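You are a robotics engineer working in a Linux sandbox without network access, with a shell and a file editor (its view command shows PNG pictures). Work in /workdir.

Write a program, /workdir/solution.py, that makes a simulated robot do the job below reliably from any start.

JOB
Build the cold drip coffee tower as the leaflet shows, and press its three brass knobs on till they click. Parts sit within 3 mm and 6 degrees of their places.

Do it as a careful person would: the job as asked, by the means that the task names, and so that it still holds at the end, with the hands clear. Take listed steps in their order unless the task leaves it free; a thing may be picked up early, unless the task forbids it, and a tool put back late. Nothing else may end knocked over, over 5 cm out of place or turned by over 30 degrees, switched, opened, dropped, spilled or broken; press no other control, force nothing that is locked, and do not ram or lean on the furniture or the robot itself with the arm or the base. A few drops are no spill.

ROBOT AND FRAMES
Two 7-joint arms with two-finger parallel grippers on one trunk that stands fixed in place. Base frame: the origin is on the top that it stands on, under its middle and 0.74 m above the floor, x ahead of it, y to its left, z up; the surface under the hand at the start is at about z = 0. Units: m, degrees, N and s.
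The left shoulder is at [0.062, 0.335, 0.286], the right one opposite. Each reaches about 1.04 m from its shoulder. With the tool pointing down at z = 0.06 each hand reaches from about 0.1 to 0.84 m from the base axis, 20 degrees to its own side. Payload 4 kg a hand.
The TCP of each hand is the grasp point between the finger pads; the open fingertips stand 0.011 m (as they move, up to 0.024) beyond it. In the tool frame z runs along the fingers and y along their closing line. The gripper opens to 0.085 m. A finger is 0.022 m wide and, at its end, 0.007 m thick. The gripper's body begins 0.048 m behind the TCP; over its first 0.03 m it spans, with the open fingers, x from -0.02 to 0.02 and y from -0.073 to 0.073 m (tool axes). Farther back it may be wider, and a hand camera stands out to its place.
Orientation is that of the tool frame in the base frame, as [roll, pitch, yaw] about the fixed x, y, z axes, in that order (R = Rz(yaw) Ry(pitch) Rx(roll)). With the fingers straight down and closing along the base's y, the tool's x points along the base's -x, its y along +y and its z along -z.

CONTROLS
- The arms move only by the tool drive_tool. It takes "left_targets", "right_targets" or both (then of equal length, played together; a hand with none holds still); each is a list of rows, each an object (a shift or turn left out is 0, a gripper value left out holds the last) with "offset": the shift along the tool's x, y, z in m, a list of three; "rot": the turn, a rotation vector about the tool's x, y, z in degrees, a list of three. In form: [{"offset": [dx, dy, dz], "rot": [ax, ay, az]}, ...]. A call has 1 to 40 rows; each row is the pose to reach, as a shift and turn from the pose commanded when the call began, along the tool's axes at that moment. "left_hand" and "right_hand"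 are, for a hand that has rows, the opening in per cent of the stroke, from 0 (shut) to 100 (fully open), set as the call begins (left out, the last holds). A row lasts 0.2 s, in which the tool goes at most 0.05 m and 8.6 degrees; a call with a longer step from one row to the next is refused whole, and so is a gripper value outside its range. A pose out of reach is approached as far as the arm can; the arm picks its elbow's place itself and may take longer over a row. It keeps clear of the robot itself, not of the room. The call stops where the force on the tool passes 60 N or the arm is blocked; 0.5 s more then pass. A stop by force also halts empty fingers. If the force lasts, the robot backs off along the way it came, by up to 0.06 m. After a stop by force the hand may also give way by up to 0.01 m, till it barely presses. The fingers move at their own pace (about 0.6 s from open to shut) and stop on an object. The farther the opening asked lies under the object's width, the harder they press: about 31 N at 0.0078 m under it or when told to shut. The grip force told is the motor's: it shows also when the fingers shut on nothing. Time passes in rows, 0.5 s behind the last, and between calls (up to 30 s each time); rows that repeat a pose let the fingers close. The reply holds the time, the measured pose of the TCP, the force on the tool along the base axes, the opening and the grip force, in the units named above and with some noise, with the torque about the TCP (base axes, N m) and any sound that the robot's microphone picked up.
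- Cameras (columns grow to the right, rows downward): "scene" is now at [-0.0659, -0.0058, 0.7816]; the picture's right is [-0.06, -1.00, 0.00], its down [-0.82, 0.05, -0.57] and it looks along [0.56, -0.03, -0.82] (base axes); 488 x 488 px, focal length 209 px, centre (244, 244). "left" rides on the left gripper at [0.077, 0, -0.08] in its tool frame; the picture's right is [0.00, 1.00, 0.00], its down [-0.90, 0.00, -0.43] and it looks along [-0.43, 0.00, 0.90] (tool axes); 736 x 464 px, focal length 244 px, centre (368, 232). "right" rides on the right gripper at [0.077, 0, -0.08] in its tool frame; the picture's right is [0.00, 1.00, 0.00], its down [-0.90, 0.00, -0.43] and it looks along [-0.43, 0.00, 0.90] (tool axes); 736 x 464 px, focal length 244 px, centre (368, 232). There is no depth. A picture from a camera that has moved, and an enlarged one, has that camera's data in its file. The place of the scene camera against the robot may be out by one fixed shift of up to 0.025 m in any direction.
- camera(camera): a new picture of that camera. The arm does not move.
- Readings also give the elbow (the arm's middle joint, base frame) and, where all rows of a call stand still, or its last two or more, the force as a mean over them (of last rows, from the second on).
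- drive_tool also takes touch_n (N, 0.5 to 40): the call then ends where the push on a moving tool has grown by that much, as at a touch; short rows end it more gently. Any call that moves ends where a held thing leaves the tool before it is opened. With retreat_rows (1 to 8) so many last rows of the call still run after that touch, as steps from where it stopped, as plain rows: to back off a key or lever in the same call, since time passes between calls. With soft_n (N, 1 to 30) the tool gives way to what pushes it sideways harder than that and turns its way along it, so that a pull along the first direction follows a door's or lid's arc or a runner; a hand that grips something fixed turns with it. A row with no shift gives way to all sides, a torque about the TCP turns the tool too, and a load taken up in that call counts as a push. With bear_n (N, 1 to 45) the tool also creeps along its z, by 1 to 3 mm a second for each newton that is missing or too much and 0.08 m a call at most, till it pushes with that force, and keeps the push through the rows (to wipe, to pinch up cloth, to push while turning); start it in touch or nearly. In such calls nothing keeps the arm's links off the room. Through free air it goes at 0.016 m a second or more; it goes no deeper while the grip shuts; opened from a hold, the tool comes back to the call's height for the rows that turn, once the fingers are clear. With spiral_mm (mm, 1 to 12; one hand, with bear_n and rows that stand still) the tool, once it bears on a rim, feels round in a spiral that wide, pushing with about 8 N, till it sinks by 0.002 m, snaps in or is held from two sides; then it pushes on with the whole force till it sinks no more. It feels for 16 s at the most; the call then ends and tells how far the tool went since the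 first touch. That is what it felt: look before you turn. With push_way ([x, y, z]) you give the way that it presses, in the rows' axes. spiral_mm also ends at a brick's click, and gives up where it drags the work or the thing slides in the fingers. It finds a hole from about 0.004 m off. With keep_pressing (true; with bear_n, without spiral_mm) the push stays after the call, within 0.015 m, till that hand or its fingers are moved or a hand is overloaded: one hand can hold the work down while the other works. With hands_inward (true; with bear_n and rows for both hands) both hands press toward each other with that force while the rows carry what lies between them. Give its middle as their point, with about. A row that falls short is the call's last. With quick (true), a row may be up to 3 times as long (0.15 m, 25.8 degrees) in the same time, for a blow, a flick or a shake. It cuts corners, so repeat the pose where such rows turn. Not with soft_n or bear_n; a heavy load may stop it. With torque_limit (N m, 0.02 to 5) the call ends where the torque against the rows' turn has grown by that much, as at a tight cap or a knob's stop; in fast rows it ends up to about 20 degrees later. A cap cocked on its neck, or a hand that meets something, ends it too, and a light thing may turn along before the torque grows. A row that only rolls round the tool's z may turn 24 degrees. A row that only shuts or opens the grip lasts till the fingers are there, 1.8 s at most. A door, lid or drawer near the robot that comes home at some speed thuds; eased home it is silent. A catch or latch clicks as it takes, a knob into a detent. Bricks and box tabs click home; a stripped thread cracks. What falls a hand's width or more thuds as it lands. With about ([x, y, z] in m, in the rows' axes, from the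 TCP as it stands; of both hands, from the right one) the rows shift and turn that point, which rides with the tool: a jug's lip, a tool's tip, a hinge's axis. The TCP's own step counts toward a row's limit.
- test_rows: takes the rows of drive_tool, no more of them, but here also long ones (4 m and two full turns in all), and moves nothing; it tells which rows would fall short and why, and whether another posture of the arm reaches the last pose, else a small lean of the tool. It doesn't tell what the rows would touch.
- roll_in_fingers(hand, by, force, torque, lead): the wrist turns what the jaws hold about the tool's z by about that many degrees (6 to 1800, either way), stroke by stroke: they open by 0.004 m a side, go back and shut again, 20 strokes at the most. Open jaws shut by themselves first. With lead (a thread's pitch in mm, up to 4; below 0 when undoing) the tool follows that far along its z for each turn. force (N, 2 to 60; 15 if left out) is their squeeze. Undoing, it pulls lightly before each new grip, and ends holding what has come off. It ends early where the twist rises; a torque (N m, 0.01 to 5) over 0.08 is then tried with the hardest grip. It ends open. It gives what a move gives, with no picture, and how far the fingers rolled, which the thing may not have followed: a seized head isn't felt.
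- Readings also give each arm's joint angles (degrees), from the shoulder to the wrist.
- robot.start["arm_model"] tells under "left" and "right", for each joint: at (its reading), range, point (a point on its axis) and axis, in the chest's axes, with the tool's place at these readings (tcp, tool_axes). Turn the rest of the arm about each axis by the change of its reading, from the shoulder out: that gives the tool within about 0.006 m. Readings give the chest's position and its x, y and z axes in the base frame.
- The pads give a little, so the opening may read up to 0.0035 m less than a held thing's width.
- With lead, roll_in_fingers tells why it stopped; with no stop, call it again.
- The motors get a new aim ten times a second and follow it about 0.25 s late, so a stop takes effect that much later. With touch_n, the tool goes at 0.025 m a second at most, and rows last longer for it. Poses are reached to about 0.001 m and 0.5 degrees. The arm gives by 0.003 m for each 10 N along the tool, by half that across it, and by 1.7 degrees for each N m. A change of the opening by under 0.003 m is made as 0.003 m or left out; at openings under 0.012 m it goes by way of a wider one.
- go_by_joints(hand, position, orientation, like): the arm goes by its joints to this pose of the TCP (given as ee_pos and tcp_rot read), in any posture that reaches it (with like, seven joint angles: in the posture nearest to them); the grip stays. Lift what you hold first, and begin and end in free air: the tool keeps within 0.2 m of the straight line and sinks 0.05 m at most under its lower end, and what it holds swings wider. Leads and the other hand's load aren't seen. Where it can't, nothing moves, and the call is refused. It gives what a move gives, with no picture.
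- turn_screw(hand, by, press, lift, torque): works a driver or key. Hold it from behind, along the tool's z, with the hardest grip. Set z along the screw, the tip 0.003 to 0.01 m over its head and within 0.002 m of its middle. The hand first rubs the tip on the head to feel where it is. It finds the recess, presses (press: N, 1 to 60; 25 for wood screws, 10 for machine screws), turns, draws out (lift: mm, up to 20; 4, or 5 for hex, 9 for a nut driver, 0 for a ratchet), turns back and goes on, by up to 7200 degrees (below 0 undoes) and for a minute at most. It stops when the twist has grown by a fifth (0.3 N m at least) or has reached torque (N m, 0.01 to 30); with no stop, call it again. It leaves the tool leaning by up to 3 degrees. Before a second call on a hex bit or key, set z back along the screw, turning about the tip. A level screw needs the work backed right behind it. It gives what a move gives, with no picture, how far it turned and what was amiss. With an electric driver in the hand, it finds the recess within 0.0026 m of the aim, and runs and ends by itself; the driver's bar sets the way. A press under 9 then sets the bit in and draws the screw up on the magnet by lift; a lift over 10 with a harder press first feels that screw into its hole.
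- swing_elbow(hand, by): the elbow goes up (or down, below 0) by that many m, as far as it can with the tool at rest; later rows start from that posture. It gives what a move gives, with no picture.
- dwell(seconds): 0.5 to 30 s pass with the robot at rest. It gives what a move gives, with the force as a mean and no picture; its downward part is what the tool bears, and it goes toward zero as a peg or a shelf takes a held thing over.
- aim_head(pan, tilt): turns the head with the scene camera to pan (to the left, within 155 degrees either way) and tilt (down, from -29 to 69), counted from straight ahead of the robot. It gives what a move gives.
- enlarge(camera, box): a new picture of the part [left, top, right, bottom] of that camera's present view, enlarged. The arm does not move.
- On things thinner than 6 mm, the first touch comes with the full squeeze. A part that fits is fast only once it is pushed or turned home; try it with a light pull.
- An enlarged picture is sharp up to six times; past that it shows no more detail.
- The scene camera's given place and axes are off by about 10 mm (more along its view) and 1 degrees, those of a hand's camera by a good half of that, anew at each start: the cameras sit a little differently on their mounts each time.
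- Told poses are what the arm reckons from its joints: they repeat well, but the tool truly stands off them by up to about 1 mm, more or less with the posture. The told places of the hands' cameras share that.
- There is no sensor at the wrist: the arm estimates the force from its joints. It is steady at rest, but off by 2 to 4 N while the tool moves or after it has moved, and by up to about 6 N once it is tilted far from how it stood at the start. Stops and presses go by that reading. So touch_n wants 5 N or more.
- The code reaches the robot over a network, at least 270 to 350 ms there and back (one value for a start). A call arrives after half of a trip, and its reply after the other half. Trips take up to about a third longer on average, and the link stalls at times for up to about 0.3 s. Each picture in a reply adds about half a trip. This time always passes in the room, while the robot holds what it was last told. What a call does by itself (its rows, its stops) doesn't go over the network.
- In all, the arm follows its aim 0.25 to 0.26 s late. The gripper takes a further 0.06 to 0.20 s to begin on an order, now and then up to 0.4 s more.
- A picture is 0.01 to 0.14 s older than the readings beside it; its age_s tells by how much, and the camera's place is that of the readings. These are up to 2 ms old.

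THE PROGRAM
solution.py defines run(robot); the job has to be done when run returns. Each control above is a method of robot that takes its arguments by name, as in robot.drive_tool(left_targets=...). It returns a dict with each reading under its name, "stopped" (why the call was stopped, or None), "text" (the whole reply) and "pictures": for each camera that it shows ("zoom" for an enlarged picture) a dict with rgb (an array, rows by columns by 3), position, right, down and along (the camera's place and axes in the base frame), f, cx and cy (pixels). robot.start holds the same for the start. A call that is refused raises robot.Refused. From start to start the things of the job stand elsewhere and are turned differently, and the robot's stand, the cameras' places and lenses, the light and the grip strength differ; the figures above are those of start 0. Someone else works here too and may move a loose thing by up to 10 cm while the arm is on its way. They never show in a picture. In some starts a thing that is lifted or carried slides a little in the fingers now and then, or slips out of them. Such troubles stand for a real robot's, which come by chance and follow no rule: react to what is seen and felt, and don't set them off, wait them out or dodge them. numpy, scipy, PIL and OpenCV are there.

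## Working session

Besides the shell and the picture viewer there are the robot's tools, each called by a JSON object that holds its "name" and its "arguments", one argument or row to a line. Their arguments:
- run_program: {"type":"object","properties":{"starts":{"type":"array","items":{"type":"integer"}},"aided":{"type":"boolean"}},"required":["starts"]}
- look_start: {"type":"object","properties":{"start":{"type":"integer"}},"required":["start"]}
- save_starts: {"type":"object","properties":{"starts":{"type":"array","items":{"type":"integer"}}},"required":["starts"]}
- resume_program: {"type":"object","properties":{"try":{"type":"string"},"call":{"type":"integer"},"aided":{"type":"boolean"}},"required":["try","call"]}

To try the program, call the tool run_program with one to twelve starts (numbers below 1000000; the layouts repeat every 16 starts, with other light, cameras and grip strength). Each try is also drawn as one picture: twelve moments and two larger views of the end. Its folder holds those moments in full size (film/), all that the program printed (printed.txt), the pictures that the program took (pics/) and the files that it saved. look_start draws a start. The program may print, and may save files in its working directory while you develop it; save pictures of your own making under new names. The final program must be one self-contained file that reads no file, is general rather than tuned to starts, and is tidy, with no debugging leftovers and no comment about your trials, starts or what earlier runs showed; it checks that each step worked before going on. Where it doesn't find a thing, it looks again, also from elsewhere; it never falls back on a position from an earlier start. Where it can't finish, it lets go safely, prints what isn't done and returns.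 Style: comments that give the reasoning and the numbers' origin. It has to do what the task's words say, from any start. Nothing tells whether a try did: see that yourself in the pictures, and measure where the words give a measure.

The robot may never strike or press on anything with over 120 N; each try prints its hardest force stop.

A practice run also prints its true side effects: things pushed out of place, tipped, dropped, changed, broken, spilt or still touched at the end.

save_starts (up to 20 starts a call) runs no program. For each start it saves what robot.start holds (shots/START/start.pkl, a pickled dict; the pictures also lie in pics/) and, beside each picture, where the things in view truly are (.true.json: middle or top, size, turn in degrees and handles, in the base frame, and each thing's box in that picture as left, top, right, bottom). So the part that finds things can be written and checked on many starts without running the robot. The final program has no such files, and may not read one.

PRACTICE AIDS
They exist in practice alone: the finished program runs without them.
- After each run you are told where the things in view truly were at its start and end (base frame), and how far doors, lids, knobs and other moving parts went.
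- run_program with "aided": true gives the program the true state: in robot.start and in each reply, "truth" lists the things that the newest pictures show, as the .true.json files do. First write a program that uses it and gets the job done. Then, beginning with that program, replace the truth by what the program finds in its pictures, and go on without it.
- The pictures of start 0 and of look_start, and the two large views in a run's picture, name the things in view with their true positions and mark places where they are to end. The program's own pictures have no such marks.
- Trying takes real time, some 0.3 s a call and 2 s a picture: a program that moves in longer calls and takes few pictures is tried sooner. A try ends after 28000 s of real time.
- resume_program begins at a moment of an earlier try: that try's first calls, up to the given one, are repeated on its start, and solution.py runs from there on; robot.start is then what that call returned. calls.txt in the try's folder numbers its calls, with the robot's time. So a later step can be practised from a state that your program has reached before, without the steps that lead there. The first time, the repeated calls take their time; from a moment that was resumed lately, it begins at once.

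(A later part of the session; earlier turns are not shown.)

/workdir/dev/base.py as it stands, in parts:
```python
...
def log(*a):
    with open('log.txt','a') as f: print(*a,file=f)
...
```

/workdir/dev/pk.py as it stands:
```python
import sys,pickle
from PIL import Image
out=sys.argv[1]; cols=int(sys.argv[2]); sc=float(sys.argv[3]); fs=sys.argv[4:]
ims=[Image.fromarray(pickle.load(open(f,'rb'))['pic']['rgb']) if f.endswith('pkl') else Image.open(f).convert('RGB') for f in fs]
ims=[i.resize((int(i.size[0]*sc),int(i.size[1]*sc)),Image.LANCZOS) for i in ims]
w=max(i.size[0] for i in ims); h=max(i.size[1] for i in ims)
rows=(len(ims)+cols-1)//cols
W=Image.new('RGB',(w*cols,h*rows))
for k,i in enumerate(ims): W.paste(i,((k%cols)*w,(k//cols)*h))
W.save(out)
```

{"name": "run_program", "arguments": {
  "starts": [17,18,20,24],
  "aided": true
}}

```text
start 17: the program ran to its end; ended at 713 s after 375 calls; force stops 2, the hardest at 63 N; side effects: none; picture: runs/010_start17/film.png
truly, at the start (base frame, m): long post middle [0.555, -0.293, 0.071], turned 135.0 degrees; short post middle [0.251, 0.011, 0.061], turned 135.0 degrees; long post middle [0.516, -0.254, 0.071], turned 135.0 degrees; short post middle [0.212, 0.05, 0.061], turned 135.0 degrees; long post middle [0.477, -0.216, 0.071], turned 135.0 degrees; short post middle [0.173, 0.088, 0.061], turned 135.0 degrees; tower shelf middle [0.685, -0.263, 0.027], turned 135.0 degrees; tower shelf middle [0.2, 0.221, 0.027], turned 135.0 degrees; coffee beaker middle [0.578, -0.002, 0.05], turned 14.0 degrees; amber grounds cup middle [0.552, -0.157, 0.039], turned 132.0 degrees; spreader sieve middle [0.686, -0.041, 0.037], turned 60.0 degrees; blue water bowl middle [0.41,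 0.134, 0.046], turned 135.0 degrees; valve needle middle [0.336, 0.067, 0.045], turned 135.0 degrees; bowl lid middle [0.523, 0.091, 0.022], turned 161.0 degrees; brass knob middle [0.296, 0.116, 0.018], turned 30.0 degrees; brass knob middle [0.323, 0.022, 0.018], turned -179.0 degrees
truly, at the end (base frame, m): long post middle [0.475, -0.059, 0.091], turned 58.0 degrees; short post middle [0.401, -0.061, 0.193], turned -148.0 degrees; long post middle [0.407, 0.008, 0.091], turned 128.0 degrees; short post middle [0.404, 0.008, 0.191], turned 122.0 degrees; long post middle [0.405, -0.061, 0.091], turned -152.0 degrees; short post middle [0.479, -0.059, 0.192], turned 51.0 degrees; tower shelf middle [0.43, -0.036, 0.133], turned 135.0 degrees; tower shelf middle [0.422, -0.038, 0.235], turned 132.0 degrees; coffee beaker middle [0.439, -0.029, 0.065], turned 12.0 degrees; amber grounds cup middle [0.438, -0.028, 0.153], turned 128.0 degrees; spreader sieve middle [0.609, 0.001, 0.022], turned 158.0 degrees; blue water bowl middle [-0.202, -0.16, 0.029], turned 11.0 degrees; valve needle middle [0.335, 0.065, 0.045], turned 135.0 degrees; bowl lid middle [0.443, -0.036, 0.26], turned 164.0 degrees; brass knob middle [0.296, 0.116, 0.018], turned 30.0 degrees; brass knob middle [0.336, -0.13, 0.018], turned 74.0 degrees

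start 18: the program ran to its end; ended at 604 s after 327 calls; force stops 1, the hardest at 85 N; side effects: none; picture: runs/010_start18/film.png
truly, at the start (base frame, m): long post middle [0.591, -0.399, 0.071], turned 135.0 degrees; short post middle [0.286, -0.095, 0.061], turned 135.0 degrees; long post middle [0.552, -0.361, 0.071], turned 135.0 degrees; short post middle [0.247, -0.057, 0.061], turned 135.0 degrees; long post middle [0.513, -0.322, 0.071], turned 135.0 degrees; short post middle [0.209, -0.018, 0.061], turned 135.0 degrees; tower shelf middle [0.72, -0.369, 0.027], turned 135.0 degrees; tower shelf middle [0.235, 0.115, 0.027], turned 135.0 degrees; coffee beaker middle [0.636, -0.092, 0.05], turned 51.0 degrees; amber grounds cup middle [0.746, -0.203, 0.039], turned -29.0 degrees; spreader sieve middle [0.589, -0.225, 0.037], turned -32.0 degrees; blue water bowl middle [0.489, -0.008, 0.046], turned 140.0 degrees; valve needle middle [0.371, -0.039, 0.045], turned 135.0 degrees; bowl lid middle [0.127, 0.076, 0.022], turned -134.0 degrees; brass knob middle [0.347, -0.078, 0.018], turned -32.0 degrees; brass knob middle [0.376, 0.041, 0.018], turned 107.0 degrees
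truly, at the end (base frame, m): long post middle [0.511, -0.166, 0.091], turned 56.0 degrees; short post middle [0.437, -0.165, 0.192], turned 54.0 degrees; long post middle [0.443, -0.098, 0.091], turned 123.0 degrees; short post middle [0.44, -0.096, 0.191], turned 121.0 degrees; long post middle [0.441, -0.167, 0.091], turned 58.0 degrees; short post middle [0.515, -0.167, 0.192], turned 55.0 degrees; tower shelf middle [0.466, -0.143, 0.133], turned 134.0 degrees; tower shelf middle [0.458, -0.141, 0.235], turned 132.0 degrees; coffee beaker middle [0.474, -0.135, 0.065], turned 49.0 degrees; amber grounds cup middle [0.474, -0.134, 0.153], turned -41.0 degrees; spreader sieve middle [0.474, -0.135, 0.17], turned -44.0 degrees; blue water bowl middle [0.459, -0.131, 0.263], turned 92.0 degrees; valve needle middle [0.459, -0.125, 0.262], turned 112.0 degrees; bowl lid middle [0.54, 0.019, 0.022], turned -50.0 degrees; brass knob middle [0.449, -0.096, 0.246], turned -105.0 degrees; brass knob middle [0.512, -0.157, 0.263], turned 83.0 degrees

start 20: the program ran to its end; ended at 652 s after 367 calls; force stops 4, the hardest at 76 N; side effects: none; picture: runs/010_start20/film.png
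truly, at the start (base frame, m): long post middle [0.626, -0.364, 0.071], turned 135.0 degrees; short post middle [0.322, -0.06, 0.061], turned 135.0 degrees; long post middle [0.587, -0.325, 0.071], turned 135.0 degrees; short post middle [0.283, -0.021, 0.061], turned 135.0 degrees; long post middle [0.548, -0.286, 0.071], turned 135.0 degrees; short post middle [0.244, 0.018, 0.061], turned 135.0 degrees; tower shelf middle [0.755, -0.334, 0.027], turned 135.0 degrees; tower shelf middle [0.271, 0.151, 0.027], turned 135.0 degrees; coffee beaker middle [0.752, -0.194, 0.05], turned 138.0 degrees; amber grounds cup middle [0.651, -0.027, 0.039], turned -111.0 degrees; spreader sieve middle [0.615, -0.262, 0.037], turned -74.0 degrees; blue water bowl middle [0.427, 0.085, 0.046], turned -35.0 degrees; valve needle middle [0.407, -0.003, 0.045], turned 135.0 degrees; bowl lid middle [0.449, 0.19, 0.022], turned -20.0 degrees; brass knob middle [0.293, 0.049, 0.018], turned 31.0 degrees; brass knob middle [0.378, -0.114, 0.018], turned -9.0 degrees
truly, at the end (base frame, m): long post middle [0.558, -0.126, 0.091], turned 42.0 degrees; short post middle [0.488, -0.126, 0.191], turned 57.0 degrees; long post middle [0.492, -0.056, 0.091], turned 115.0 degrees; short post middle [0.256, -0.28, 0.008], turned -64.0 degrees; long post middle [0.489, -0.126, 0.091], turned 65.0 degrees; short post middle [0.558, -0.126, 0.191], turned 45.0 degrees; tower shelf middle [0.513, -0.103, 0.133], turned 134.0 degrees; tower shelf middle [0.401, -0.205, 0.012], turned -158.0 degrees; coffee beaker middle [0.522, -0.095, 0.065], turned 125.0 degrees; amber grounds cup middle [0.523, -0.094, 0.153], turned -107.0 degrees; spreader sieve middle [0.523, -0.095, 0.17], turned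 -66.0 degrees; blue water bowl middle [0.345, 0.052, 0.037], turned -88.0 degrees; valve needle middle [0.42, 0.003, 0.045], turned 134.0 degrees; bowl lid middle [0.463, 0.185, 0.022], turned -23.0 degrees; brass knob middle [0.321, 0.017, 0.018], turned 15.0 degrees; brass knob middle [0.541, -0.008, 0.017], turned -50.0 degrees

start 24: the program ran to its end; ended at 707 s after 374 calls; force stops 0; side effects: tower lid on the floor; picture: runs/010_start24/film.png
truly, at the start (base frame, m): long post middle [0.591, -0.399, 0.071], turned 135.0 degrees; short post middle [0.286, -0.095, 0.061], turned 135.0 degrees; long post middle [0.552, -0.361, 0.071], turned 135.0 degrees; short post middle [0.247, -0.057, 0.061], turned 135.0 degrees; long post middle [0.513, -0.322, 0.071], turned 135.0 degrees; short post middle [0.209, -0.018, 0.061], turned 135.0 degrees; tower shelf middle [0.72, -0.369, 0.027], turned 135.0 degrees; tower shelf middle [0.235, 0.115, 0.027], turned 135.0 degrees; coffee beaker middle [0.598, -0.124, 0.05], turned -130.0 degrees; amber grounds cup middle [0.639, -0.199, 0.039], turned 41.0 degrees; spreader sieve middle [0.752, -0.261, 0.037], turned 64.0 degrees; blue water bowl middle [0.445, 0.028, 0.046], turned 135.0 degrees; valve needle middle [0.371, -0.039, 0.045], turned 135.0 degrees; bowl lid middle [0.389, 0.092, 0.022], turned 135.0 degrees; brass knob middle [0.296, 0.011, 0.018], turned 112.0 degrees; brass knob middle [0.326, -0.026, 0.018], turned -85.0 degrees
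truly, at the end (base frame, m): long post middle [0.511, -0.162, 0.091], turned 46.0 degrees; short post middle [0.442, -0.153, 0.19], turned -147.0 degrees; long post middle [0.4, -0.016, 0.016], turned 69.0 degrees; short post middle [0.483, -0.017, 0.016], turned 81.0 degrees; long post middle [0.442, -0.163, 0.091], turned 57.0 degrees; short post middle [0.512, -0.153, 0.19], turned 55.0 degrees; tower shelf middle [0.711, -0.393, 0.027], turned 134.0 degrees; tower shelf middle [0.467, -0.126, 0.22], turned 136.0 degrees; coffee beaker middle [0.474, -0.135, 0.065], turned -100.0 degrees; amber grounds cup middle [0.475, -0.137, 0.122], turned 12.0 degrees; spreader sieve middle [0.475, -0.137, 0.139], turned 56.0 degrees; blue water bowl middle [0.464, -0.097, 0.246], turned -170.0 degrees; valve needle middle [0.47, -0.13, 0.212], turned 131.0 degrees; bowl lid middle [1.919, -1.195, -0.725], turned -20.0 degrees; brass knob middle [0.296, 0.011, 0.018], turned 112.0 degrees; brass knob middle [0.451, -0.156, 0.245], turned -9.0 degrees
```

```bash
cd /workdir; for s in 17 18 20 24; do echo "#### $s"; grep -E "=====|MOVED|LOST|BAD|lying|none|in hand|end z" runs/010_start$s/log.txt | cut -c1-110 | awk '/=====/{printf "\n"} {printf "%s | ", $0}' | sed -E 's/ +/ /g; s/([0-9]\.[0-9])[0-9]+/\1/g'; echo; done
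```

```text
#### 17

===== coffee beaker 0 27.7 | in hand off [-0.2 -0.6 0.1] tilt 0 yaw 12.0 | end z rel [ 1.2 0.8 -0.1] | 
===== long post 0 56.1 | in hand off [-0.6 -0.9 -0.4] tilt 0 yaw -145.0 | end z rel [0.3 0.2 0.5 ] | 
===== long post 0 86.5 | in hand off [ 1.1 -1.6 -1.2] tilt 0 yaw 121.0 | end z rel [0.0 0.4 1.2 ] | 
===== long post 0 117.8 | in hand off [ 0.2 -0.2 -0.5] tilt 0 yaw 56.0 | end z rel [0.3 0.5 0.3 ] | 
===== tower shelf 0 149.7 | in hand off [-0.3 -0.8 -0.1] tilt 0 yaw 135.0 | end z rel [0.0 0.3 3.5 ] | 
===== amber grounds cup 0 178.4 | in hand off [ 0. -0.9 -0.2] tilt 0 yaw 133.0 | end z rel [ 0.4 0.4 -0.2] | 
===== spreader sieve 0 206.9 | in hand off [11.8 -0.2 4.2] tilt 42 yaw 63.0 | end z rel [-2.3 4.7 26.6] | 
===== short post 0 254.9 | in hand off [-0.5 -1.1 0. ] tilt 1 yaw -151.0 | end z rel [0.7 0.1 0.6 ] | 
===== short post 0 283.6 | in hand off [-0.3 -0.1 -0.9] tilt 0 yaw 122.0 | end z rel [0.1 1.1 0.9 ] | 
===== short post 0 314.9 | in hand off [ 0.7 -0.5 -2. ] tilt 0 yaw 56.0 | end z rel [0.7 0.5 0.6 ] | 
===== tower shelf 0 346.4 | in hand off [-0.6 -0.7 -0.8] tilt 0 yaw 134.0 | end z rel [0.6 1.2 0.5 ] | 
===== brass knob 0 375.6 | in hand off [ 0.2 -1.1 -1.1] tilt 0 yaw -177.0 | end z rel [ 2.5 1.1 -2.4 ] | 
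===== brass knob 0 423.7 | BAD GRIP | 
===== brass knob 1 439.6 | BAD GRIP | 
===== brass knob 2 452.9 | BAD GRIP | 
===== brass knob 0 466.3 | BAD GRIP | 
===== brass knob 1 479.4 | BAD GRIP | 
===== brass knob 2 492.6 | BAD GRIP | 
===== blue water bowl 0 505.9 | BAD GRIP | 
===== blue water bowl 1 524.2 | in hand off [-18.3 1.7 -1.4] tilt 1 yaw 177.0 | end z rel [10.1 -1.5 32.4] | 
===== valve needle 0 573.0 | BAD GRIP | 
===== valve needle 1 588.6 | BAD GRIP | 
===== valve needle 2 606.7 | BAD GRIP | 
===== bowl lid 0 624.9 | BAD GRIP | 
===== bowl lid 1 645.6 | BAD GRIP | 
===== bowl lid 2 661.1 | in hand off [ 5.6 -1.5 -5.8] tilt 1 yaw 159.0 | end z rel [ 17.7 -8. -39.5] | 
#### 18

===== coffee beaker 0 23.2 | in hand off [-0.1 0.5 0. ] tilt 0 yaw 49.0 | end z rel [0.4 0.8 0.4] | 
===== long post 0 51.5 | in hand off [ 0.7 0.2 -1.6] tilt 0 yaw 57.0 | end z rel [ 0.2 -0.0 2.3 ] | 
===== long post 0 82.9 | in hand off [-0.1 0.6 -3.7] tilt 0 yaw 124.0 | end z rel [ 0.8 0.2 -0.4 ] | 
===== long post 0 113.0 | in hand off [-0.7 1.6 -9.2] tilt 1 yaw 54.0 | end z rel [ 0.6 0.6 -0.1 ] | 
===== tower shelf 0 145.0 | in hand off [-0.6 0.4 -2.5] tilt 0 yaw 135.0 | end z rel [ 0.0 -0.1 0.7 ] | 
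===== amber grounds cup 0 174.8 | in hand off [-0.2 0.4 -0.6] tilt 0 yaw -40.0 | end z rel [0.5 1. 0.8] | 
===== spreader sieve 0 202.5 | in hand off [0.1 0.4 0.7] tilt 0 yaw -43.0 | end z rel [0.6 0. 0.3] | 
===== short post 0 229.4 | in hand off [-0.2 0. 0.6] tilt 0 yaw 64.0 | end z rel [ 0.4 -0.0 -0.7 ] | 
===== short post 0 259.9 | in hand off [0.1 0.7 0.6] tilt 0 yaw 124.0 | end z rel [ 0.5 0.3 -0.2 ] | 
===== short post 0 288.8 | in hand off [-0.5 0.9 -0.1] tilt 1 yaw 56.0 | end z rel [0.9 0.2 0.4 ] | 
===== tower shelf 0 319.3 | in hand off [ 0.3 -0.1 -0.7] tilt 0 yaw 135.0 | end z rel [0.9 0.0 0.5 ] | 
===== brass knob 0 348.4 | in hand off [-1. -0.5 -0.5] tilt 0 yaw -48.0 | end z rel [ 2.8 1.8 -4.1 ] | 
===== brass knob 0 379.7 | MOVED [ 0.3 -0.0 0.0] [ 0.4 -0.1 0.2] | in hand off [-3.4 4.6 -0.7] tilt 9 yaw -99.0 | end z rel [5.5 4.1 1.5 ] | 
===== brass knob 0 415.6 | in hand off [0.8 1.3 0. ] tilt 1 yaw 122.0 | end z rel [12.4 7.5 17.1 ] | 
===== blue water bowl 0 461.5 | in hand off [-2.5 0.3 0.6] tilt 2 yaw 93.0 | end z rel [ 1.8 1.3 16.1] | 
===== valve needle 0 507.0 | in hand off [-1.4 1.1 0.6] tilt 3 yaw 94.0 | end z rel [ 4.3 0.7 45.9] | 
===== bowl lid 0 554.1 | in hand off [-2.2 0.5 1.2] tilt 2 yaw -174.0 | end z rel [ 2.6 0.6 17.8] | 
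#### 20

===== coffee beaker 0 23.0 | in hand off [0.2 0. 0.1] tilt 0 yaw 127.0 | end z rel [ 1. -0.2 -0.1] | 
===== long post 0 50.3 | in hand off [-0.7 -0.6 -0.5] tilt 0 yaw 65.0 | end z rel [0.5 0.6 0.5 ] | 
===== long post 0 81.1 | in hand off [ 0.2 -0.6 -1.1] tilt 0 yaw 110.0 | end z rel [-0.0 0.5 1.2 ] | 
===== long post 0 110.3 | in hand off [-0.2 -0.1 -0.8] tilt 0 yaw 53.0 | end z rel [0.8 0.5 0.7 ] | 
===== tower shelf 0 140.3 | in hand off [-0.1 -1. -1. ] tilt 0 yaw 135.0 | end z rel [ 0.4 -0.3 1.1 ] | 
===== amber grounds cup 0 169.1 | in hand off [-0.1 0.1 -0.1] tilt 0 yaw -108.0 | end z rel [1. 0.2 0.4] | 
===== spreader sieve 0 196.7 | in hand off [ 1.3 -0.2 0.3] tilt 0 yaw -72.0 | end z rel [0.7 0.2 0.6] | 
===== short post 0 223.6 | in hand off [ 0. -0.4 -0.1] tilt 0 yaw 64.0 | end z rel [-0.0 0.8 0.8 ] | 
===== short post 0 253.2 | in hand off [-0.3 -0.1 -0.1] tilt 0 yaw 126.0 | end z rel [0.2 0.6 0.5 ] | 
===== short post 0 281.7 | in hand off [-0.6 0.3 -0.3] tilt 0 yaw 48.0 | end z rel [-0.0 1.0 0.2 ] | 
===== tower shelf 0 311.9 | in hand off [0.2 0.1 0.2] tilt 0 yaw 135.0 | end z rel [0.5 0.5 0.6 ] | 
===== brass knob 0 339.6 | BAD GRIP | 
===== brass knob 1 354.2 | BAD GRIP | 
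===== brass knob 2 366.5 | BAD GRIP | 
===== brass knob 0 379.7 | BAD GRIP | 
===== brass knob 1 394.1 | in hand off [-5.4 12.8 -0.6] tilt 22 yaw -85.0 | end z rel [27.4 22.5 2.7 ] | 
===== brass knob 0 443.5 | BAD GRIP | 
===== brass knob 1 466.2 | BAD GRIP | 
===== brass knob 2 478.9 | BAD GRIP | 
===== blue water bowl 0 497.9 | BAD GRIP | 
===== blue water bowl 1 519.8 | BAD GRIP | 
===== blue water bowl 2 535.8 | lying | 
===== valve needle 0 535.8 | MOVED [ 0.4 -0.0 0.0] [0.4 0.0 0.0] | BAD GRIP | 
===== valve needle 1 563.1 | BAD GRIP | 
===== valve needle 2 581.6 | BAD GRIP | 
===== bowl lid 0 596.0 | BAD GRIP | 
===== bowl lid 1 615.2 | BAD GRIP | 
===== bowl lid 2 630.0 | BAD GRIP | 
#### 24

===== coffee beaker 0 22.8 | in hand off [-1.1 -1.6 0.3] tilt 0 yaw -101.0 | end z rel [1.1 1.2 0.1] | 
===== long post 0 53.2 | in hand off [ 0. 0.4 -1.7] tilt 0 yaw 57.0 | end z rel [0.1 1.1 1.8 ] | 
===== long post 0 85.2 | LOST | 
===== long post 1 105.5 | in hand off [-0.6 -0.6 0.2] tilt 0 yaw 125.0 | end z rel [-5.8 8.5 -1.7 ] | 
===== long post 0 153.4 | in hand off [ 4.2 -3.6 -0.3] tilt 1 yaw 47.0 | end z rel [-1.9 2.9 -0.5 ] | 
===== tower shelf 0 193.0 | BAD GRIP | 
===== tower shelf 1 213.3 | BAD GRIP | 
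===== tower shelf 2 236.7 | LOST | 
===== amber grounds cup 0 253.9 | BAD GRIP | 
===== amber grounds cup 1 278.1 | in hand off [-2.2 -0.8 -0.4] tilt 0 yaw 14.0 | end z rel [ 0.9 -0.4 -6.1] | 
===== spreader sieve 0 302.8 | in hand off [-1.4 -0.4 1.3] tilt 1 yaw 57.0 | end z rel [ 2.2 -0.3 -4.7] | 
===== short post 0 332.6 | in hand off [-1.3 -3.5 0.3] tilt 2 yaw -156.0 | end z rel [ 3.0 0.6 -1. ] | 
===== short post 0 360.6 | in hand off [-1.2 1.7 -0.2] tilt 1 yaw 124.0 | end z rel [ 1.8 -0.6 -5.3 ] | 
===== short post 0 390.4 | in hand off [-1.1 1.1 -2.4] tilt 2 yaw 55.0 | end z rel [ 1.9 0.0 -1.4 ] | 
===== tower shelf 0 421.9 | in hand off [ 0.9 -1.7 0.6] tilt 10 yaw 132.0 | end z rel [1.8 1.3 6. ] | 
===== brass knob 0 470.0 | in hand off [-1.1 -2.8 -0.2] tilt 2 yaw -18.0 | end z rel [5.4 3.9 6.8 ] | 
===== brass knob 0 519.6 | BAD GRIP | 
===== brass knob 1 533.3 | BAD GRIP | 
===== brass knob 2 546.7 | BAD GRIP | 
===== brass knob 0 560.0 | BAD GRIP | 
===== brass knob 1 573.0 | BAD GRIP | 
===== brass knob 2 586.4 | BAD GRIP | 
===== blue water bowl 0 599.7 | in hand off [-2.3 -0.4 -0.2] tilt 1 yaw 133.0 | end z rel [ 1.8 0.6 14.8] | 
===== valve needle 0 646.0 | in hand off [-0.4 -0.1 0.7] tilt 1 yaw 122.0 | end z rel [4.8 0.5 2. ] | 
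===== bowl lid 0 675.9 | in hand off [-2.3 -1.1 0.2] tilt 0 yaw 133.0 | end z rel [ 1.1 -1.1 -3.9] | 
```

View /workdir/runs/010_start18/film.png

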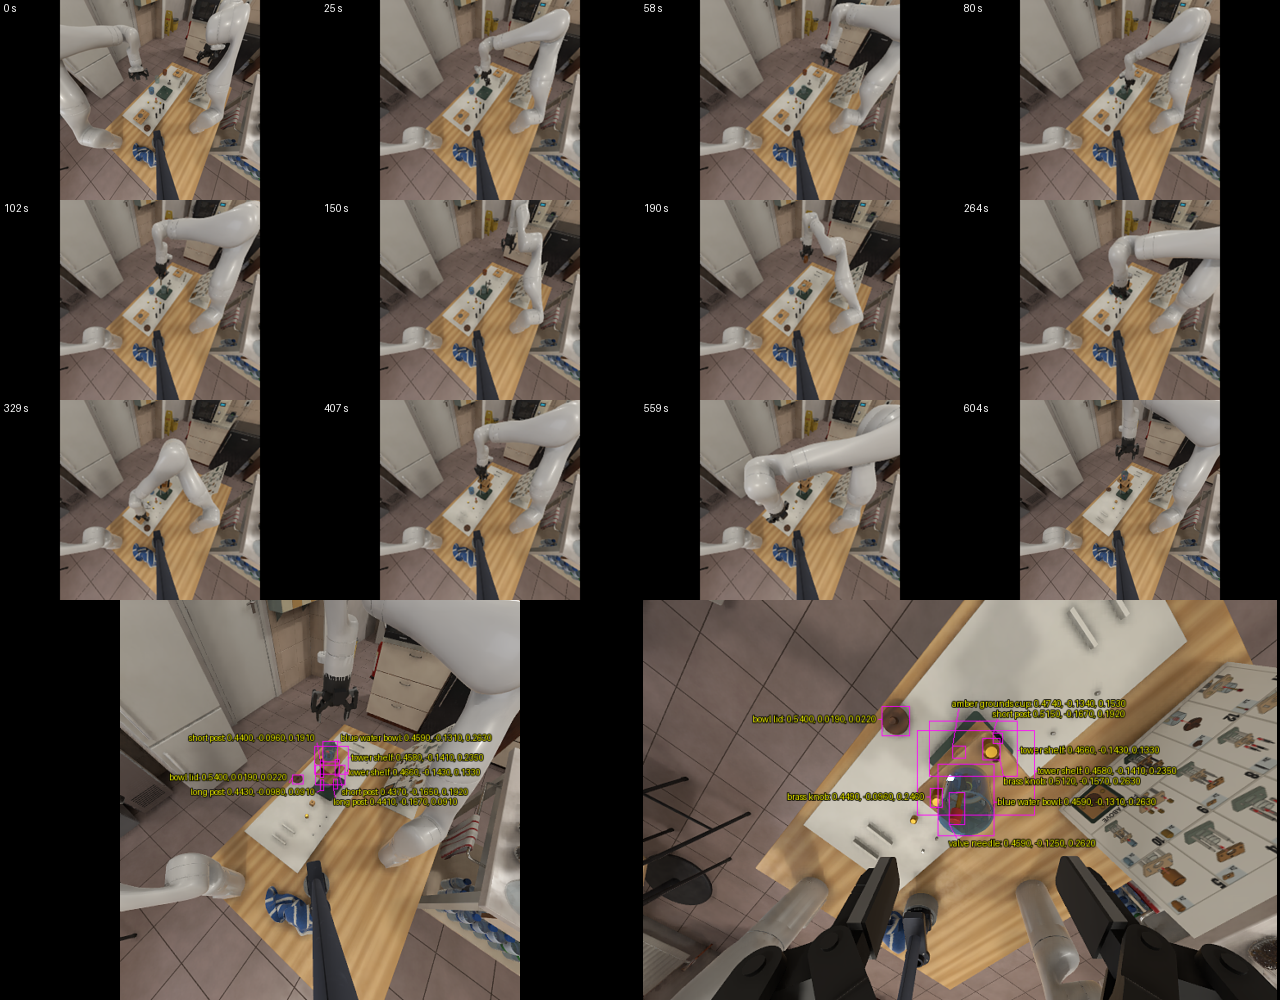

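```bash
cd /workdir; sh() { awk -v a="$2" -v b="$3" '/=====/{n++} n>=a&&n<=b' runs/010_start$1/log.txt | grep -v "^shot" | sed -E 's/ +/ /g; s/\[ /[/g; s/None //; s/ \[\]$//' | cut -c1-${4:-230}; }; sh 18 11 12 420
```

```text
===== tower shelf 0 319.3
rise [0.5098 -0.1643 0.2894] err [-1.1 -0.1 -0.7] [0. -0.14 0.2 ] F [-1.0, -1.0, -1.9] w 0.0852 0.0 1.7
over [0.2156 0.096 0.2894] err [-1.2 -0.1 -0.1] [0.07 0.07 0. ] F [0.5, -2.5, -1.2] w 0.0624 0.1 3.0
hover [0.2156 0.096 0.0824] err [-1. -0.2 -0.6] [0.07 0.07 0. ] F [1.1, -0.1, -1.9] w 0.0624 0.1 2.3
 T
down [0.2162 0.0954 0.0391] err [-0.6 -0.1 -0.5] [0.07 0.07 0. ] F [1.5, -0.6, 0.5] w 0.0624 0.0 3.1
shut [0.2162 0.0954 0.0391] err [-0.5 0.1 -0.2] [0.14 -0. -0. ] F [0.6, -0.9, 0.3] w 0.0404 41.6 1.8
lift0 [0.2162 0.0954 0.0891] err [-1.1 -0.3 0.4] [0.21 0.07 -0. ] F [0.1, -0.9, -5.4] w 0.0404 41.3 1.4
 T [('tower she', [0.235, 0.115, 0.077], 0)]
lift [0.2162 0.0954 0.2911] err [-0.9 0.2 -0.1] [0.21 0.07 -0. ] F [-1.1, 0.2, -1.8] w 0.0404 41.9 2.8
carry [0.4473 -0.1619 0.2911] err [-0.3 -0.4 -0.7] [-0.21 -0.07 -0.1 ] F [0.1, -1.0, -2.8] w 0.0404 41.2 2.9
hover2 [0.4473 -0.1619 0.2811] err [-1.4 0.2 0.1] [-0.14 0. -0. ] F [-0.6, -0.2, -1.8] w 0.0404 41.5 1.2
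 T [('tower she', [0.466, -0.142, 0.269], 0)]
in hand off [0.3 -0.1 -0.7] tilt 0 yaw 135.0
near [0.4478 -0.1622 0.2644] err [-1.2 -0.5 -0.6] [-0.21 0.07 -0. ] F [-0.9, -0.7, -1.7] w 0.0404 41.5 1.9
insert [0.4478 -0.1622 0.2334] err [-0.5 0.2 5.6] [0.07 -0.07 0. ] F [0.5, -0.5, -1.2] w 0.0404 41.4 stopped in row 8 (right hand): the force on the tool changed by as much as was asked; the commanded pose now lies on the row's line, as far along as the tool got 2.7 ["stopped in row 8 (right hand): the force on the tool changed by as much as was asked; the commanded pose now lies on the row's line, as far along as th
end z rel [0.97005769 0.07005769 0.5 ]
open [0.4473 -0.162 0.239 ] err [-0.1 -0.1 0. ] [0.07 -0.07 0. ] F [0.5, -0.3, -1.7] w 0.0516 0.1 1.6
up [0.4486 -0.1623 0.2719] err [-0.1 -0. 0.4] [0. -0.14 0. ] F [0.5, 0.4, -1.3] w 0.0516 0.1 1.3
 [0.4486 -0.1623 0.2869] err [-0.6 -0.4 0.1] [0. -0.14 0. ] F [1.8, -1.1, -3.7] w 0.0852 0.1 1.4
 T [('tower she', [0.466, -0.143, 0.227], 0)]
===== brass knob 0 348.4
rise [0.4494 -0.1629 0.2889] err [-0.2 0.1 0.3] [0. -0.14 0. ] F [1.2, -0.4, -2.7] w 0.0852 0.1 1.6
over [0.3484 -0.0782 0.2889] err [-0.2 -0. 0. ] [0.18 -0.1 0.32] F [0.6, -0.9, -3.0] w 0.0396 0.0 3.8
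hover [0.3484 -0.0782 0.0769] err [-0.8 -0.3 -0.5] [0.22 -0.01 0.22] F [1.5, -0.7, -1.2] w 0.0396 0.1 2.2
 T
down [0.3478 -0.0777 0.037 ] err [-1.1 -0. -0.2] [0.18 -0.1 0.22] F [1.1, 1.1, -1.6] w 0.0396 0.0 3.1
shut [0.3478 -0.0777 0.037 ] err [-1.1 -0.1 -0.3] [0.18 -0.1 0.22] F [1.4, 1.1, -1.6] w 0.018 41.2 1.9
lift0 [0.3478 -0.0777 0.087 ] err [-0.7 -0.5 -0.1] [0.18 -0.1 0.12] F [0.8, -0.3, -3.1] w 0.018 41.9 1.4
 T [('brass kno', [0.347, -0.078, 0.068], 0)]
lift [0.3478 -0.0777 0.3025] err [-1. -0.4 0.8] [0.26 -0.14 0.12] F [2.1, -2.1, -4.0] w 0.018 42.8 2.5
carry [0.4415 -0.1674 0.3025] err [0.1 -0.4 -0. ] [-0.21 -0.21 -0.1 ] F [0.0, 0.1, -4.7] w 0.018 42.0 1.8
hover2 [0.4415 -0.1674 0.2925] err [-0.5 -0.1 0.5] [-0.21 -0.21 -0. ] F [-0.3, -1.5, -2.1] w 0.018 41.8 1.2
 T [('brass kno', [0.44, -0.168, 0.274], 0)]
in hand off [-1. -0.5 -0.5] tilt 0 yaw -48.0
near [0.4412 -0.1676 0.2755] err [-0.5 -0.2 -0.1] [-0.21 -0.21 -0. ] F [0.2, -0.2, -1.2] w 0.018 41.8 1.7
insert [0.4412 -0.1676 0.2545] err [0.2 0.4 7.5] [0. -0.42 0.1 ] F [2.4, 1.7, -2.5] w 0.018 42.0 stopped in row 6 (right hand): the force on the tool changed by as much as was asked; the commanded pose now lies on the row's line, as far along as the tool got 2.2 ["stopped in row 6 (right hand): the force on the tool changed by as much as was asked; the commanded pose now lies on the row's line, as far along as the to
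press [0.4414 -0.1672 0.262 ] err [2.1 1.3 -6.1] [0.35 -0.64 0.1 ] F [-3.7, -1.0, 33.8] w 0.018 42.0 3.1 ['heard: snap']
end z rel [2.82691193 1.82691193 -4.1 ]
open [0.4435 -0.1659 0.2559] err [-0.2 -0.1 0.1] [0.28 -0.57 0.1 ] F [-1.3, 0.1, -2.5] w 0.0288 0.1 2.2
up [0.4433 -0.166 0.291 ] err [-3. -1.9 -19.8] [-0.07 -0.07 0.1 ] F [2.7, -1.7, -3.0] w 0.0288 0.1 1.2
 [0.4433 -0.166 0.306 ] err [-2.8 -1.9 -18.8] [-0.07 -0.21 0.2 ] F [0.5, -1.6, -3.1] w 0.0852 0.1 1.4
 T [('brass kno', [0.442, -0.167, 0.242], 0)]
```

```bash
cd /workdir; cat > dev/sl.sh <<'E'
#!/bin/bash
# sl.sh run a b width : log sections
awk -v a="$2" -v b="$3" '/=====/{n++} n>=a&&n<=b' runs/$1/log.txt | grep -v "^shot" | sed -E 's/ +/ /g; s/\[ /[/g; s/None //; s/ \[\]$//; s/stopped in row ([0-9]+) \(right hand\): the force on the tool changed by as much as was asked; the commanded pose now lies on the row.s line, as far along as the tool got/TOUCH\1/g' | cut -c1-${4:-230}
E
chmod +x dev/sl.sh; dev/sl.sh 010_start17 12 13 330 | tail -n +12; echo; dev/sl.sh 010_start17 7 7 200 | sed -n 5,16p
```

```text
hover2 [0.4065 -0.0618 0.2929] err [-0.7 -0.1 -1.3] [0.14 -0.28 -0.2 ] F [-2.8, -2.4, 3.0] w 0.0175 25.7 1.3
 T [('long post', [0.478, -0.061, 0.091], 3), ('short pos', [0.417, -0.06, 0.206], 10), ('long post', [0.411, 0.008, 0.106], 7), ('short pos', [0.426, 0.007, 0.207], 10), ('short pos', [0.486, -0.065, 0.192], 7), ('tower she', [0.437, -0.038, 0.141], 9), ('tower she', [0.449, -0.041, 0.238], 12), ('amber gro', [0.448, -0.032, 0.
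in hand off [0.2 -1.1 -1.1] tilt 0 yaw -177.0
near [0.4064 -0.0616 0.2773] err [-0.2 0.1 0.7] [0.28 -0.28 -0.2 ] F [-2.8, -1.9, 2.7] w 0.0175 26.0 1.8
insert [0.4064 -0.0616 0.2563] err [-1. 0.1 20.5] [0.57 -0.57 -0.1 ] F [-2.3, -1.9, 2.0] w 0.0175 25.9 TOUCH3 1.6 ["TOUCH3"]
spiral [0.4054 -0.0615 0.2768] err [1.4 -2.5 -7.4] [0.42 -0.43 -0.2 ] F [-1.9, -2.9, 2.5] w 0.0175 25.4 stopped in row 5 (right hand): it sank and bears again, or is held from two sides; the commanded pose is now the measured one 16.2 ['the right tool went since the first touch: [0.0013, -0.0021, -0.0073]', 'stopped in row 5 (ri
press [0.4068 -0.064 0.2694] err [1.4 3.4 -11.8] [1.34 -1.48 -0. ] F [-5.9, -3.5, 33.7] w 0.0175 25.8 3.1
end z rel [2.52691193 1.12691193 -2.4 ]
open [0.4082 -0.0606 0.2576] err [0.5 0.7 0.4] [1.27 -1.41 0.1 ] F [-2.4, -2.9, 0.7] w 0.0287 0.1 2.7 ['heard: thud']
up [0.4087 -0.0599 0.291 ] err [-1.4 -3. -18. ] [0.35 -0.35 0.1 ] F [-1.6, -2.9, 0.6] w 0.0287 0.1 1.3
 [0.4087 -0.0599 0.306 ] err [-1.2 -3.4 -18.4] [0.49 -0.49 0. ] F [-0.7, -2.9, 2.3] w 0.0851 0.0 1.5
 T [('long post', [0.475, -0.059, 0.091], 0), ('short pos', [0.406, -0.06, 0.191], 0), ('long post', [0.407, 0.008, 0.091], 0), ('short pos', [0.407, 0.008, 0.191], 0), ('long post', [0.406, -0.061, 0.091], 0), ('short pos', [0.475, -0.059, 0.191], 0), ('tower she', [0.43, -0.037, 0.133], 0), ('tower she', [0.43, -0.037, 0.227],
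===== brass knob 0 423.7
rise [0.4075 -0.0633 0.296 ] err [-1. -3.2 -18.1] [0.49 -0.49 0. ] F [-2.1, -3.3, 1.3] w 0.0851 0.0 2.5
over [0.324 0.021 0.296] err [-1.6 -2.4 -17.6] [0.19 -0.5 -0.15] F [-1.7, -5.2, 0.6] w 0.0403 0.0 3.5
hover [0.324 0.021 0.126] err [7.2 3.1 10.5] [-1.74 -7.28 -1.02] F [-7.3, -5.0, 48.5] w 0.0403 0.0 2.0
 T [('short pos', [0.404, -0.056, 0.191], 5), ('long post', [0.408, 0.01, 0.091], 2), ('short pos', [0.406, 0.013, 0.192], 5), ('long post', [0.407, -0.059, 0.091], 2), ('short pos', [0.477, -0.057, 0.191], 0), ('tower she', [0.432, -0.034, 0.133], 0), ('tower she', [0.425, -0.031, 0.236], 16), ('amber gro', [0.44, -0.026, 0.153
down [0.3168 0.0179 0.074 ] err [20. 5.3 62. ] [-2.62 -9.71 -0.65] F [-2.0, -2.4, 6.8] w 0.0403 0.0 stopped in row 2 (right hand): the force on the tool passed its limit at 63 N (the readings are from after the stop); the commanded pose is now the measured one 2.1 ['stops so far: 1, the hardest at 63 N', 'stopped in row 2 (right
shut [0.3368 0.0232 0.136 ] err [0. -0.1 0.9] [-2.24 -9.09 -0.7 ] F [-1.6, -3.7, 6.6] w 0.0 18.2 1.9 ['stops so far: 1, the hardest at 63 N']
BAD GRIP
 [0.3368 0.0232 0.136 ] err [0. -0.2 0.7] [-2.32 -9.3 -0.78] F [-1.1, -3.4, 2.5] w 0.0399 0.0 2.3 ['stops so far: 1, the hardest at 63 N']
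 [0.3168 0.0179 0.2855] err [-22.4 4.9 -5. ] [-1.56 -8.35 -0.75] F [-0.9, -2.3, 0.8] w 0.0399 0.0 1.6 ['stops so far: 1, the hardest at 63 N']
 T [('short pos', [0.401, -0.058, 0.192], 5), ('short pos', [0.403, 0.012, 0.192], 5), ('long post', [0.405, -0.06, 0.091], 1), ('short pos', [0.477, -0.06, 0.191], 3), ('tower she', [0.429, -0.036, 0.133], 0), ('tower she', [0.421, -0.033, 0.235], 14), ('amber gro', [0.437, -0.027, 0.153], 0)]

 T
down [0.6868 -0.0403 0.0739] err [-0.7 -0.7 0.2] [-0.09 -0.11 0.02] F [-1.7, -2.1, 1.6] w 0.0403 0.1 3.2
shut [0.6868 -0.0403 0.0739] err [-0.7 -0.7 0.3] [-0.09 -0.11 0.02] F [-1.6, -2.1, 1.9] w 0.0135 26.0 1.9
lift0 [0.6868 -0.0403 0.1239] err [-1.3 -0.7 -0.3] [-0.1 -0.01 0.02] F [-1.2, -3.1, -0.3] w 0.0135 26.1 1.4
 T [('spreader ', [0.686, -0.041, 0.087], 0)]
lift [0.6868 -0.0403 0.2799] err [-1.7 -1. -43.1] [-0.07 -0.31 0.12] F [-0.3, -2.9, 0.3] w 0.0135 26.0 2.6
carry [0.439 -0.0285 0.2799] err [-0.7 -1.1 -43.3] [0.1 -0.5 0. ] F [1.8, -2.7, 2.8] w 0.0135 25.6 3.0
hover2 [0.439 -0.0285 0.2699] err [-1.8 -1.3 -44.1] [-0. -0.4 0. ] F [1.1, -4.2, 2.5] w 0.0135 26.1 1.3
 T [('long post', [0.471, -0.059, 0.091], 4), ('long post', [0.403, 0.009, 0.091], 4), ('long post', [0.402, -0.061, 0.091], 4), ('tower she', [0.422, -0.036, 0.135], 4), ('amber gro', [0.423, -0.029,
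in hand off [11.8 -0.2 4.2] tilt 42 yaw 63.0
near [0.4282 -0.0277 0.2939] err [-2.7 -0.7 -43.8] [0.1 -0.2 0.1] F [-1.1, -4.2, 1.9] w 0.0135 25.9 2.8
insert [0.4282 -0.0277 0.2409] err [-1.5 -1. -13. ] [0.3 -0.3 -0.1] F [0.2, -0.7, 1.5] w 0.0135 25.6 TOUCH9 2.7 ["TOUCH9"]
```

```bash
cd /workdir; dev/sl.sh 010_start24 3 4 200 | head -40; echo; dev/sl.sh 010_start20 12 12 200
```

```text
===== long post 0 85.2
rise [0.4427 -0.1652 0.3148] err [-0.8 -1.1 0.1] [0.21 -0.21 -0.1 ] F [3.0, 1.1, -1.1] w 0.0851 0.1 2.0
over [0.5533 -0.3598 0.3148] err [-0.7 -0.8 -0.8] [0.28 0.06 0. ] F [-1.2, 2.7, 0.9] w 0.0403 0.1 3.1
hover [0.5533 -0.3598 0.1828] err [-0.4 -1. -0.3] [0.28 0.06 0.2 ] F [-0.8, 3.3, 0.2] w 0.0403 0.0 1.9
 T
down [0.5524 -0.36 0.1038] err [-0.2 -0.4 -0.7] [0.28 0.06 0.2 ] F [0.0, 3.0, 0.9] w 0.0403 0.0 4.5
shut [0.5524 -0.36 0.1038] err [-0.1 -0.3 -0.3] [-0.14 -0.03 0.21] F [2.3, 1.8, 0.8] w 0.0156 22.1 1.8
lift0 [0.5524 -0.36 0.1538] err [-0.8 -0.7 -0.5] [-0.22 0.03 0.21] F [2.2, 2.3, -2.6] w 0.0156 22.4 1.4
 T [('long post', [0.551, -0.362, 0.12], 0)]
lift [0.5524 -0.36 0.2783] err [-1. -0.1 0.2] [-0.31 0.08 0.21] F [2.3, 2.1, -1.3] w 0.0133 2.3 2.1
carry [0.4425 -0.0975 0.2783] err [1.055e+02 -2.550e+02 -1.000e-01] [0.22 -0.05 11.1 ] F [1.9, 1.0, -1.8] w 0.0 15.9 stopped in row 1 (right hand): the held thing left the tool; the commanded pose is 
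LOST
 [0.548 -0.3525 0.2782] err [0. 0.2 0.2] [0.22 -0.05 11.1 ] F [2.3, 1.1, -1.8] w 0.0851 0.1 2.6
 T [('long post', [0.552, -0.361, 0.071], 0)]
===== long post 1 105.5
rise [0.5484 -0.3513 0.3153] err [-0.8 0. -0.3] [0.22 -0.05 11. ] F [0.8, 0.5, -1.5] w 0.0851 0.1 2.2
over [0.5524 -0.36 0.3153] err [1.3 1.1 0.2] [0.18 -0.09 10.91] F [1.8, 2.9, 0.4] w 0.0399 0.0 1.7
hover [0.5524 -0.36 0.1833] err [0.9 1.3 0.4] [2.200e-01 -1.000e-02 1.091e+01] F [0.2, 0.9, -0.1] w 0.0399 0.1 1.8
 T
down [0.5511 -0.3623 0.1031] err [1.3 1.9 -0.4] [2.200e-01 -1.000e-02 1.101e+01] F [1.3, -0.5, -0.6] w 0.0399 0.0 4.6
shut [0.5511 -0.3623 0.1031] err [1.4 2. 0.1] [2.200e-01 -1.000e-02 1.101e+01] F [1.4, -0.5, -0.2] w 0.016 23.2 1.9
lift0 [0.5511 -0.3623 0.1531] err [1.8 1.3 0.7] [0.18 -0.09 11.01] F [1.5, 1.5, -1.4] w 0.016 22.7 1.4
 T [('long post', [0.552, -0.362, 0.121], 0)]
lift [0.5511 -0.3623 0.2776] err [1.3 1.2 0.3] [0.14 0.04 10.91] F [2.2, 2.7, 0.2] w 0.016 23.1 2.2
carry [0.4412 -0.0998 0.2776] err [-46.8 -25.1 0.8] [0.41 0.18 11.1 ] F [0.9, 1.6, -1.8] w 0.016 23.4 2.6
hover2 [0.4412 -0.0998 0.1576] err [-46.6 -24.6 0.7] [0.28 0.03 11.1 ] F [2.3, 2.6, 0.0] w 0.016 22.7 1.8
 T [('long post', [0.394, -0.125, 0.126], 0)]
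in hand off [-0.6 -0.6 0.2] tilt 0 yaw 125.0
near [0.4886 -0.0738 0.1413] err [-52.6 -16.4 0.3] [0.28 0.03 11.1 ] F [-1.5, -0.5, -0.8] w 0.016 22.7 2.6
insert [0.4886 -0.0738 0.1173] err [-52.7 -15.7 20.3] [0.35 0.1 11.1 ] F [0.8, 0.7, 0.7] w 0.016 23.1 TOUCH4 1.5 ["TOUCH4"]
spiral [0.4359 -0.0895 0.1376] err [0.3 -0.4 -16.3] [0.62 -0.5 11.9 ] F [0.3, 5.2, 8.2] w 0.0156 22.5 18.5 ['the right tool went since the first touch: [0.0003, -0.0005, -0.002]']
end z rel [-5.88730163 8.53044738 -1.7 ]
open [0.4362 -0.0899 0.1213] err [0.5 0.2 0. ] [0.48 -0.52 11.9 ] F [0.7, 2.0, -0.5] w 0.027 0.0 2.0
up [0.4367 -0.0897 0.193 ] err [-3. -2.5 -4.8] [0.23 -0.19 11. ] F [-1.0, 2.7, -1.0] w 0.027 0.1 1.7
 [0.4367 -0.0897 0.208 ] err [-3.1 -2.4 -4.6] [0.31 -0.25 11. ] F [1.4, 1.8, -0.5] w 0.0851 0.1 1.4
 T [('long post', [0.434, -0.088, 0.091], 0)]

===== brass knob 0 339.6
rise [0.4822 -0.1259 0.2892] err [-0.3 -0.4 -0.3] [-0. 0. 0.1] F [-0.4, 0.4, -1.1] w 0.0851 0.0 1.6
over [0.3782 -0.1136 0.2892] err [-0.9 -0.9 0.2] [-0.21 -0.21 0.21] F [0.1, 0.1, -0.6] w 0.0403 0.0 3.2
hover [0.3782 -0.1136 0.0772] err [0.7 1.8 6.5] [0.75 -2.48 0.19] F [-2.9, 1.4, 15.2] w 0.0403 0.0 2.2
 T [('short pos', [0.474, -0.131, 0.191], 4), ('short pos', [0.476, -0.062, 0.191], 4), ('short pos', [0.544, -0.13, 0.191], 3), ('tower she', [0.495, -0.107, 0.235], 15)]
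down [0.3773 -0.1158 0.03 ] err [4.5 5. 52.4] [1.23 -4.26 0.34] F [-0.1, -0.8, 1.5] w 0.0403 0.0 TOUCH2 2.0 ["TOUCH2"]
shut [0.3818 -0.1108 0.0824] err [0.3 0. 0.1] [1.3 -4.04 0.35] F [-0.2, -0.2, 2.1] w 0.0 17.6 1.8
BAD GRIP
 [0.3818 -0.1108 0.0824] err [-0.1 0.1 0.2] [1.37 -3.97 0.35] F [0.5, -0.1, 2.8] w 0.0399 0.1 1.8
 [0.3773 -0.1158 0.2825] err [-13.8 -3.7 -1.5] [1.23 -3.69 0.36] F [0.3, 0.7, -2.9] w 0.0399 0.0 2.0
 T [('short pos', [0.472, -0.132, 0.192], 5), ('short pos', [0.474, -0.062, 0.192], 4), ('short pos', [0.546, -0.13, 0.191], 0), ('tower she', [0.492, -0.108, 0.235], 15)]
```

```bash
cd /workdir; ls runs/010_start18/*.pkl | sed 's/.*\///' | tr '\n' ' '; python dev/pk.py pics/m1.png 3 0.7 $(ls runs/010_start18/*hand.pkl | sed -n '1p;4p;5p;6p;7p;8p;11p;12p;15p;16p;17p')
```

```text
01_cal0.pkl 02_cal1.pkl 03_cal2.pkl 04_pre.pkl 05_lift.pkl 06_hand.pkl 07_after.pkl 08_pre.pkl 09_lift.pkl 10_hand.pkl 11_after.pkl 12_pre.pkl 13_lift.pkl 14_hand.pkl 15_after.pkl 16_pre.pkl 17_lift.pkl 18_hand.pkl 19_after.pkl 20_pre.pkl 21_lift.pkl 22_hand.pkl 23_after.pkl 24_pre.pkl 25_lift.pkl 26_hand.pkl 27_after.pkl 28_pre.pkl 29_lift.pkl 30_hand.pkl 31_after.pkl 32_pre.pkl 33_lift.pkl 34_hand.pkl 35_after.pkl 36_pre.pkl 37_lift.pkl 38_hand.pkl 39_after.pkl 40_pre.pkl 41_lift.pkl 42_hand.pkl 43_after.pkl 44_pre.pkl 45_lift.pkl 46_hand.pkl 47_after.pkl 48_pre.pkl 49_lift.pkl 50_hand.pkl 51_after.pkl 52_pre.pkl 53_pre.pkl 54_lift.pkl 55_hand.pkl 56_after.pkl 57_pre.pkl 58_lift.pkl 59_hand.pkl 60_after.pkl 61_pre.pkl 62_lift.pkl 63_hand.pkl 64_after.pkl 65_pre.pkl 66_lift.pkl 67_hand.pkl 68_after.pkl 69_pre.pkl 70_lift.pkl 71_hand.pkl 72_after.pkl 
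```

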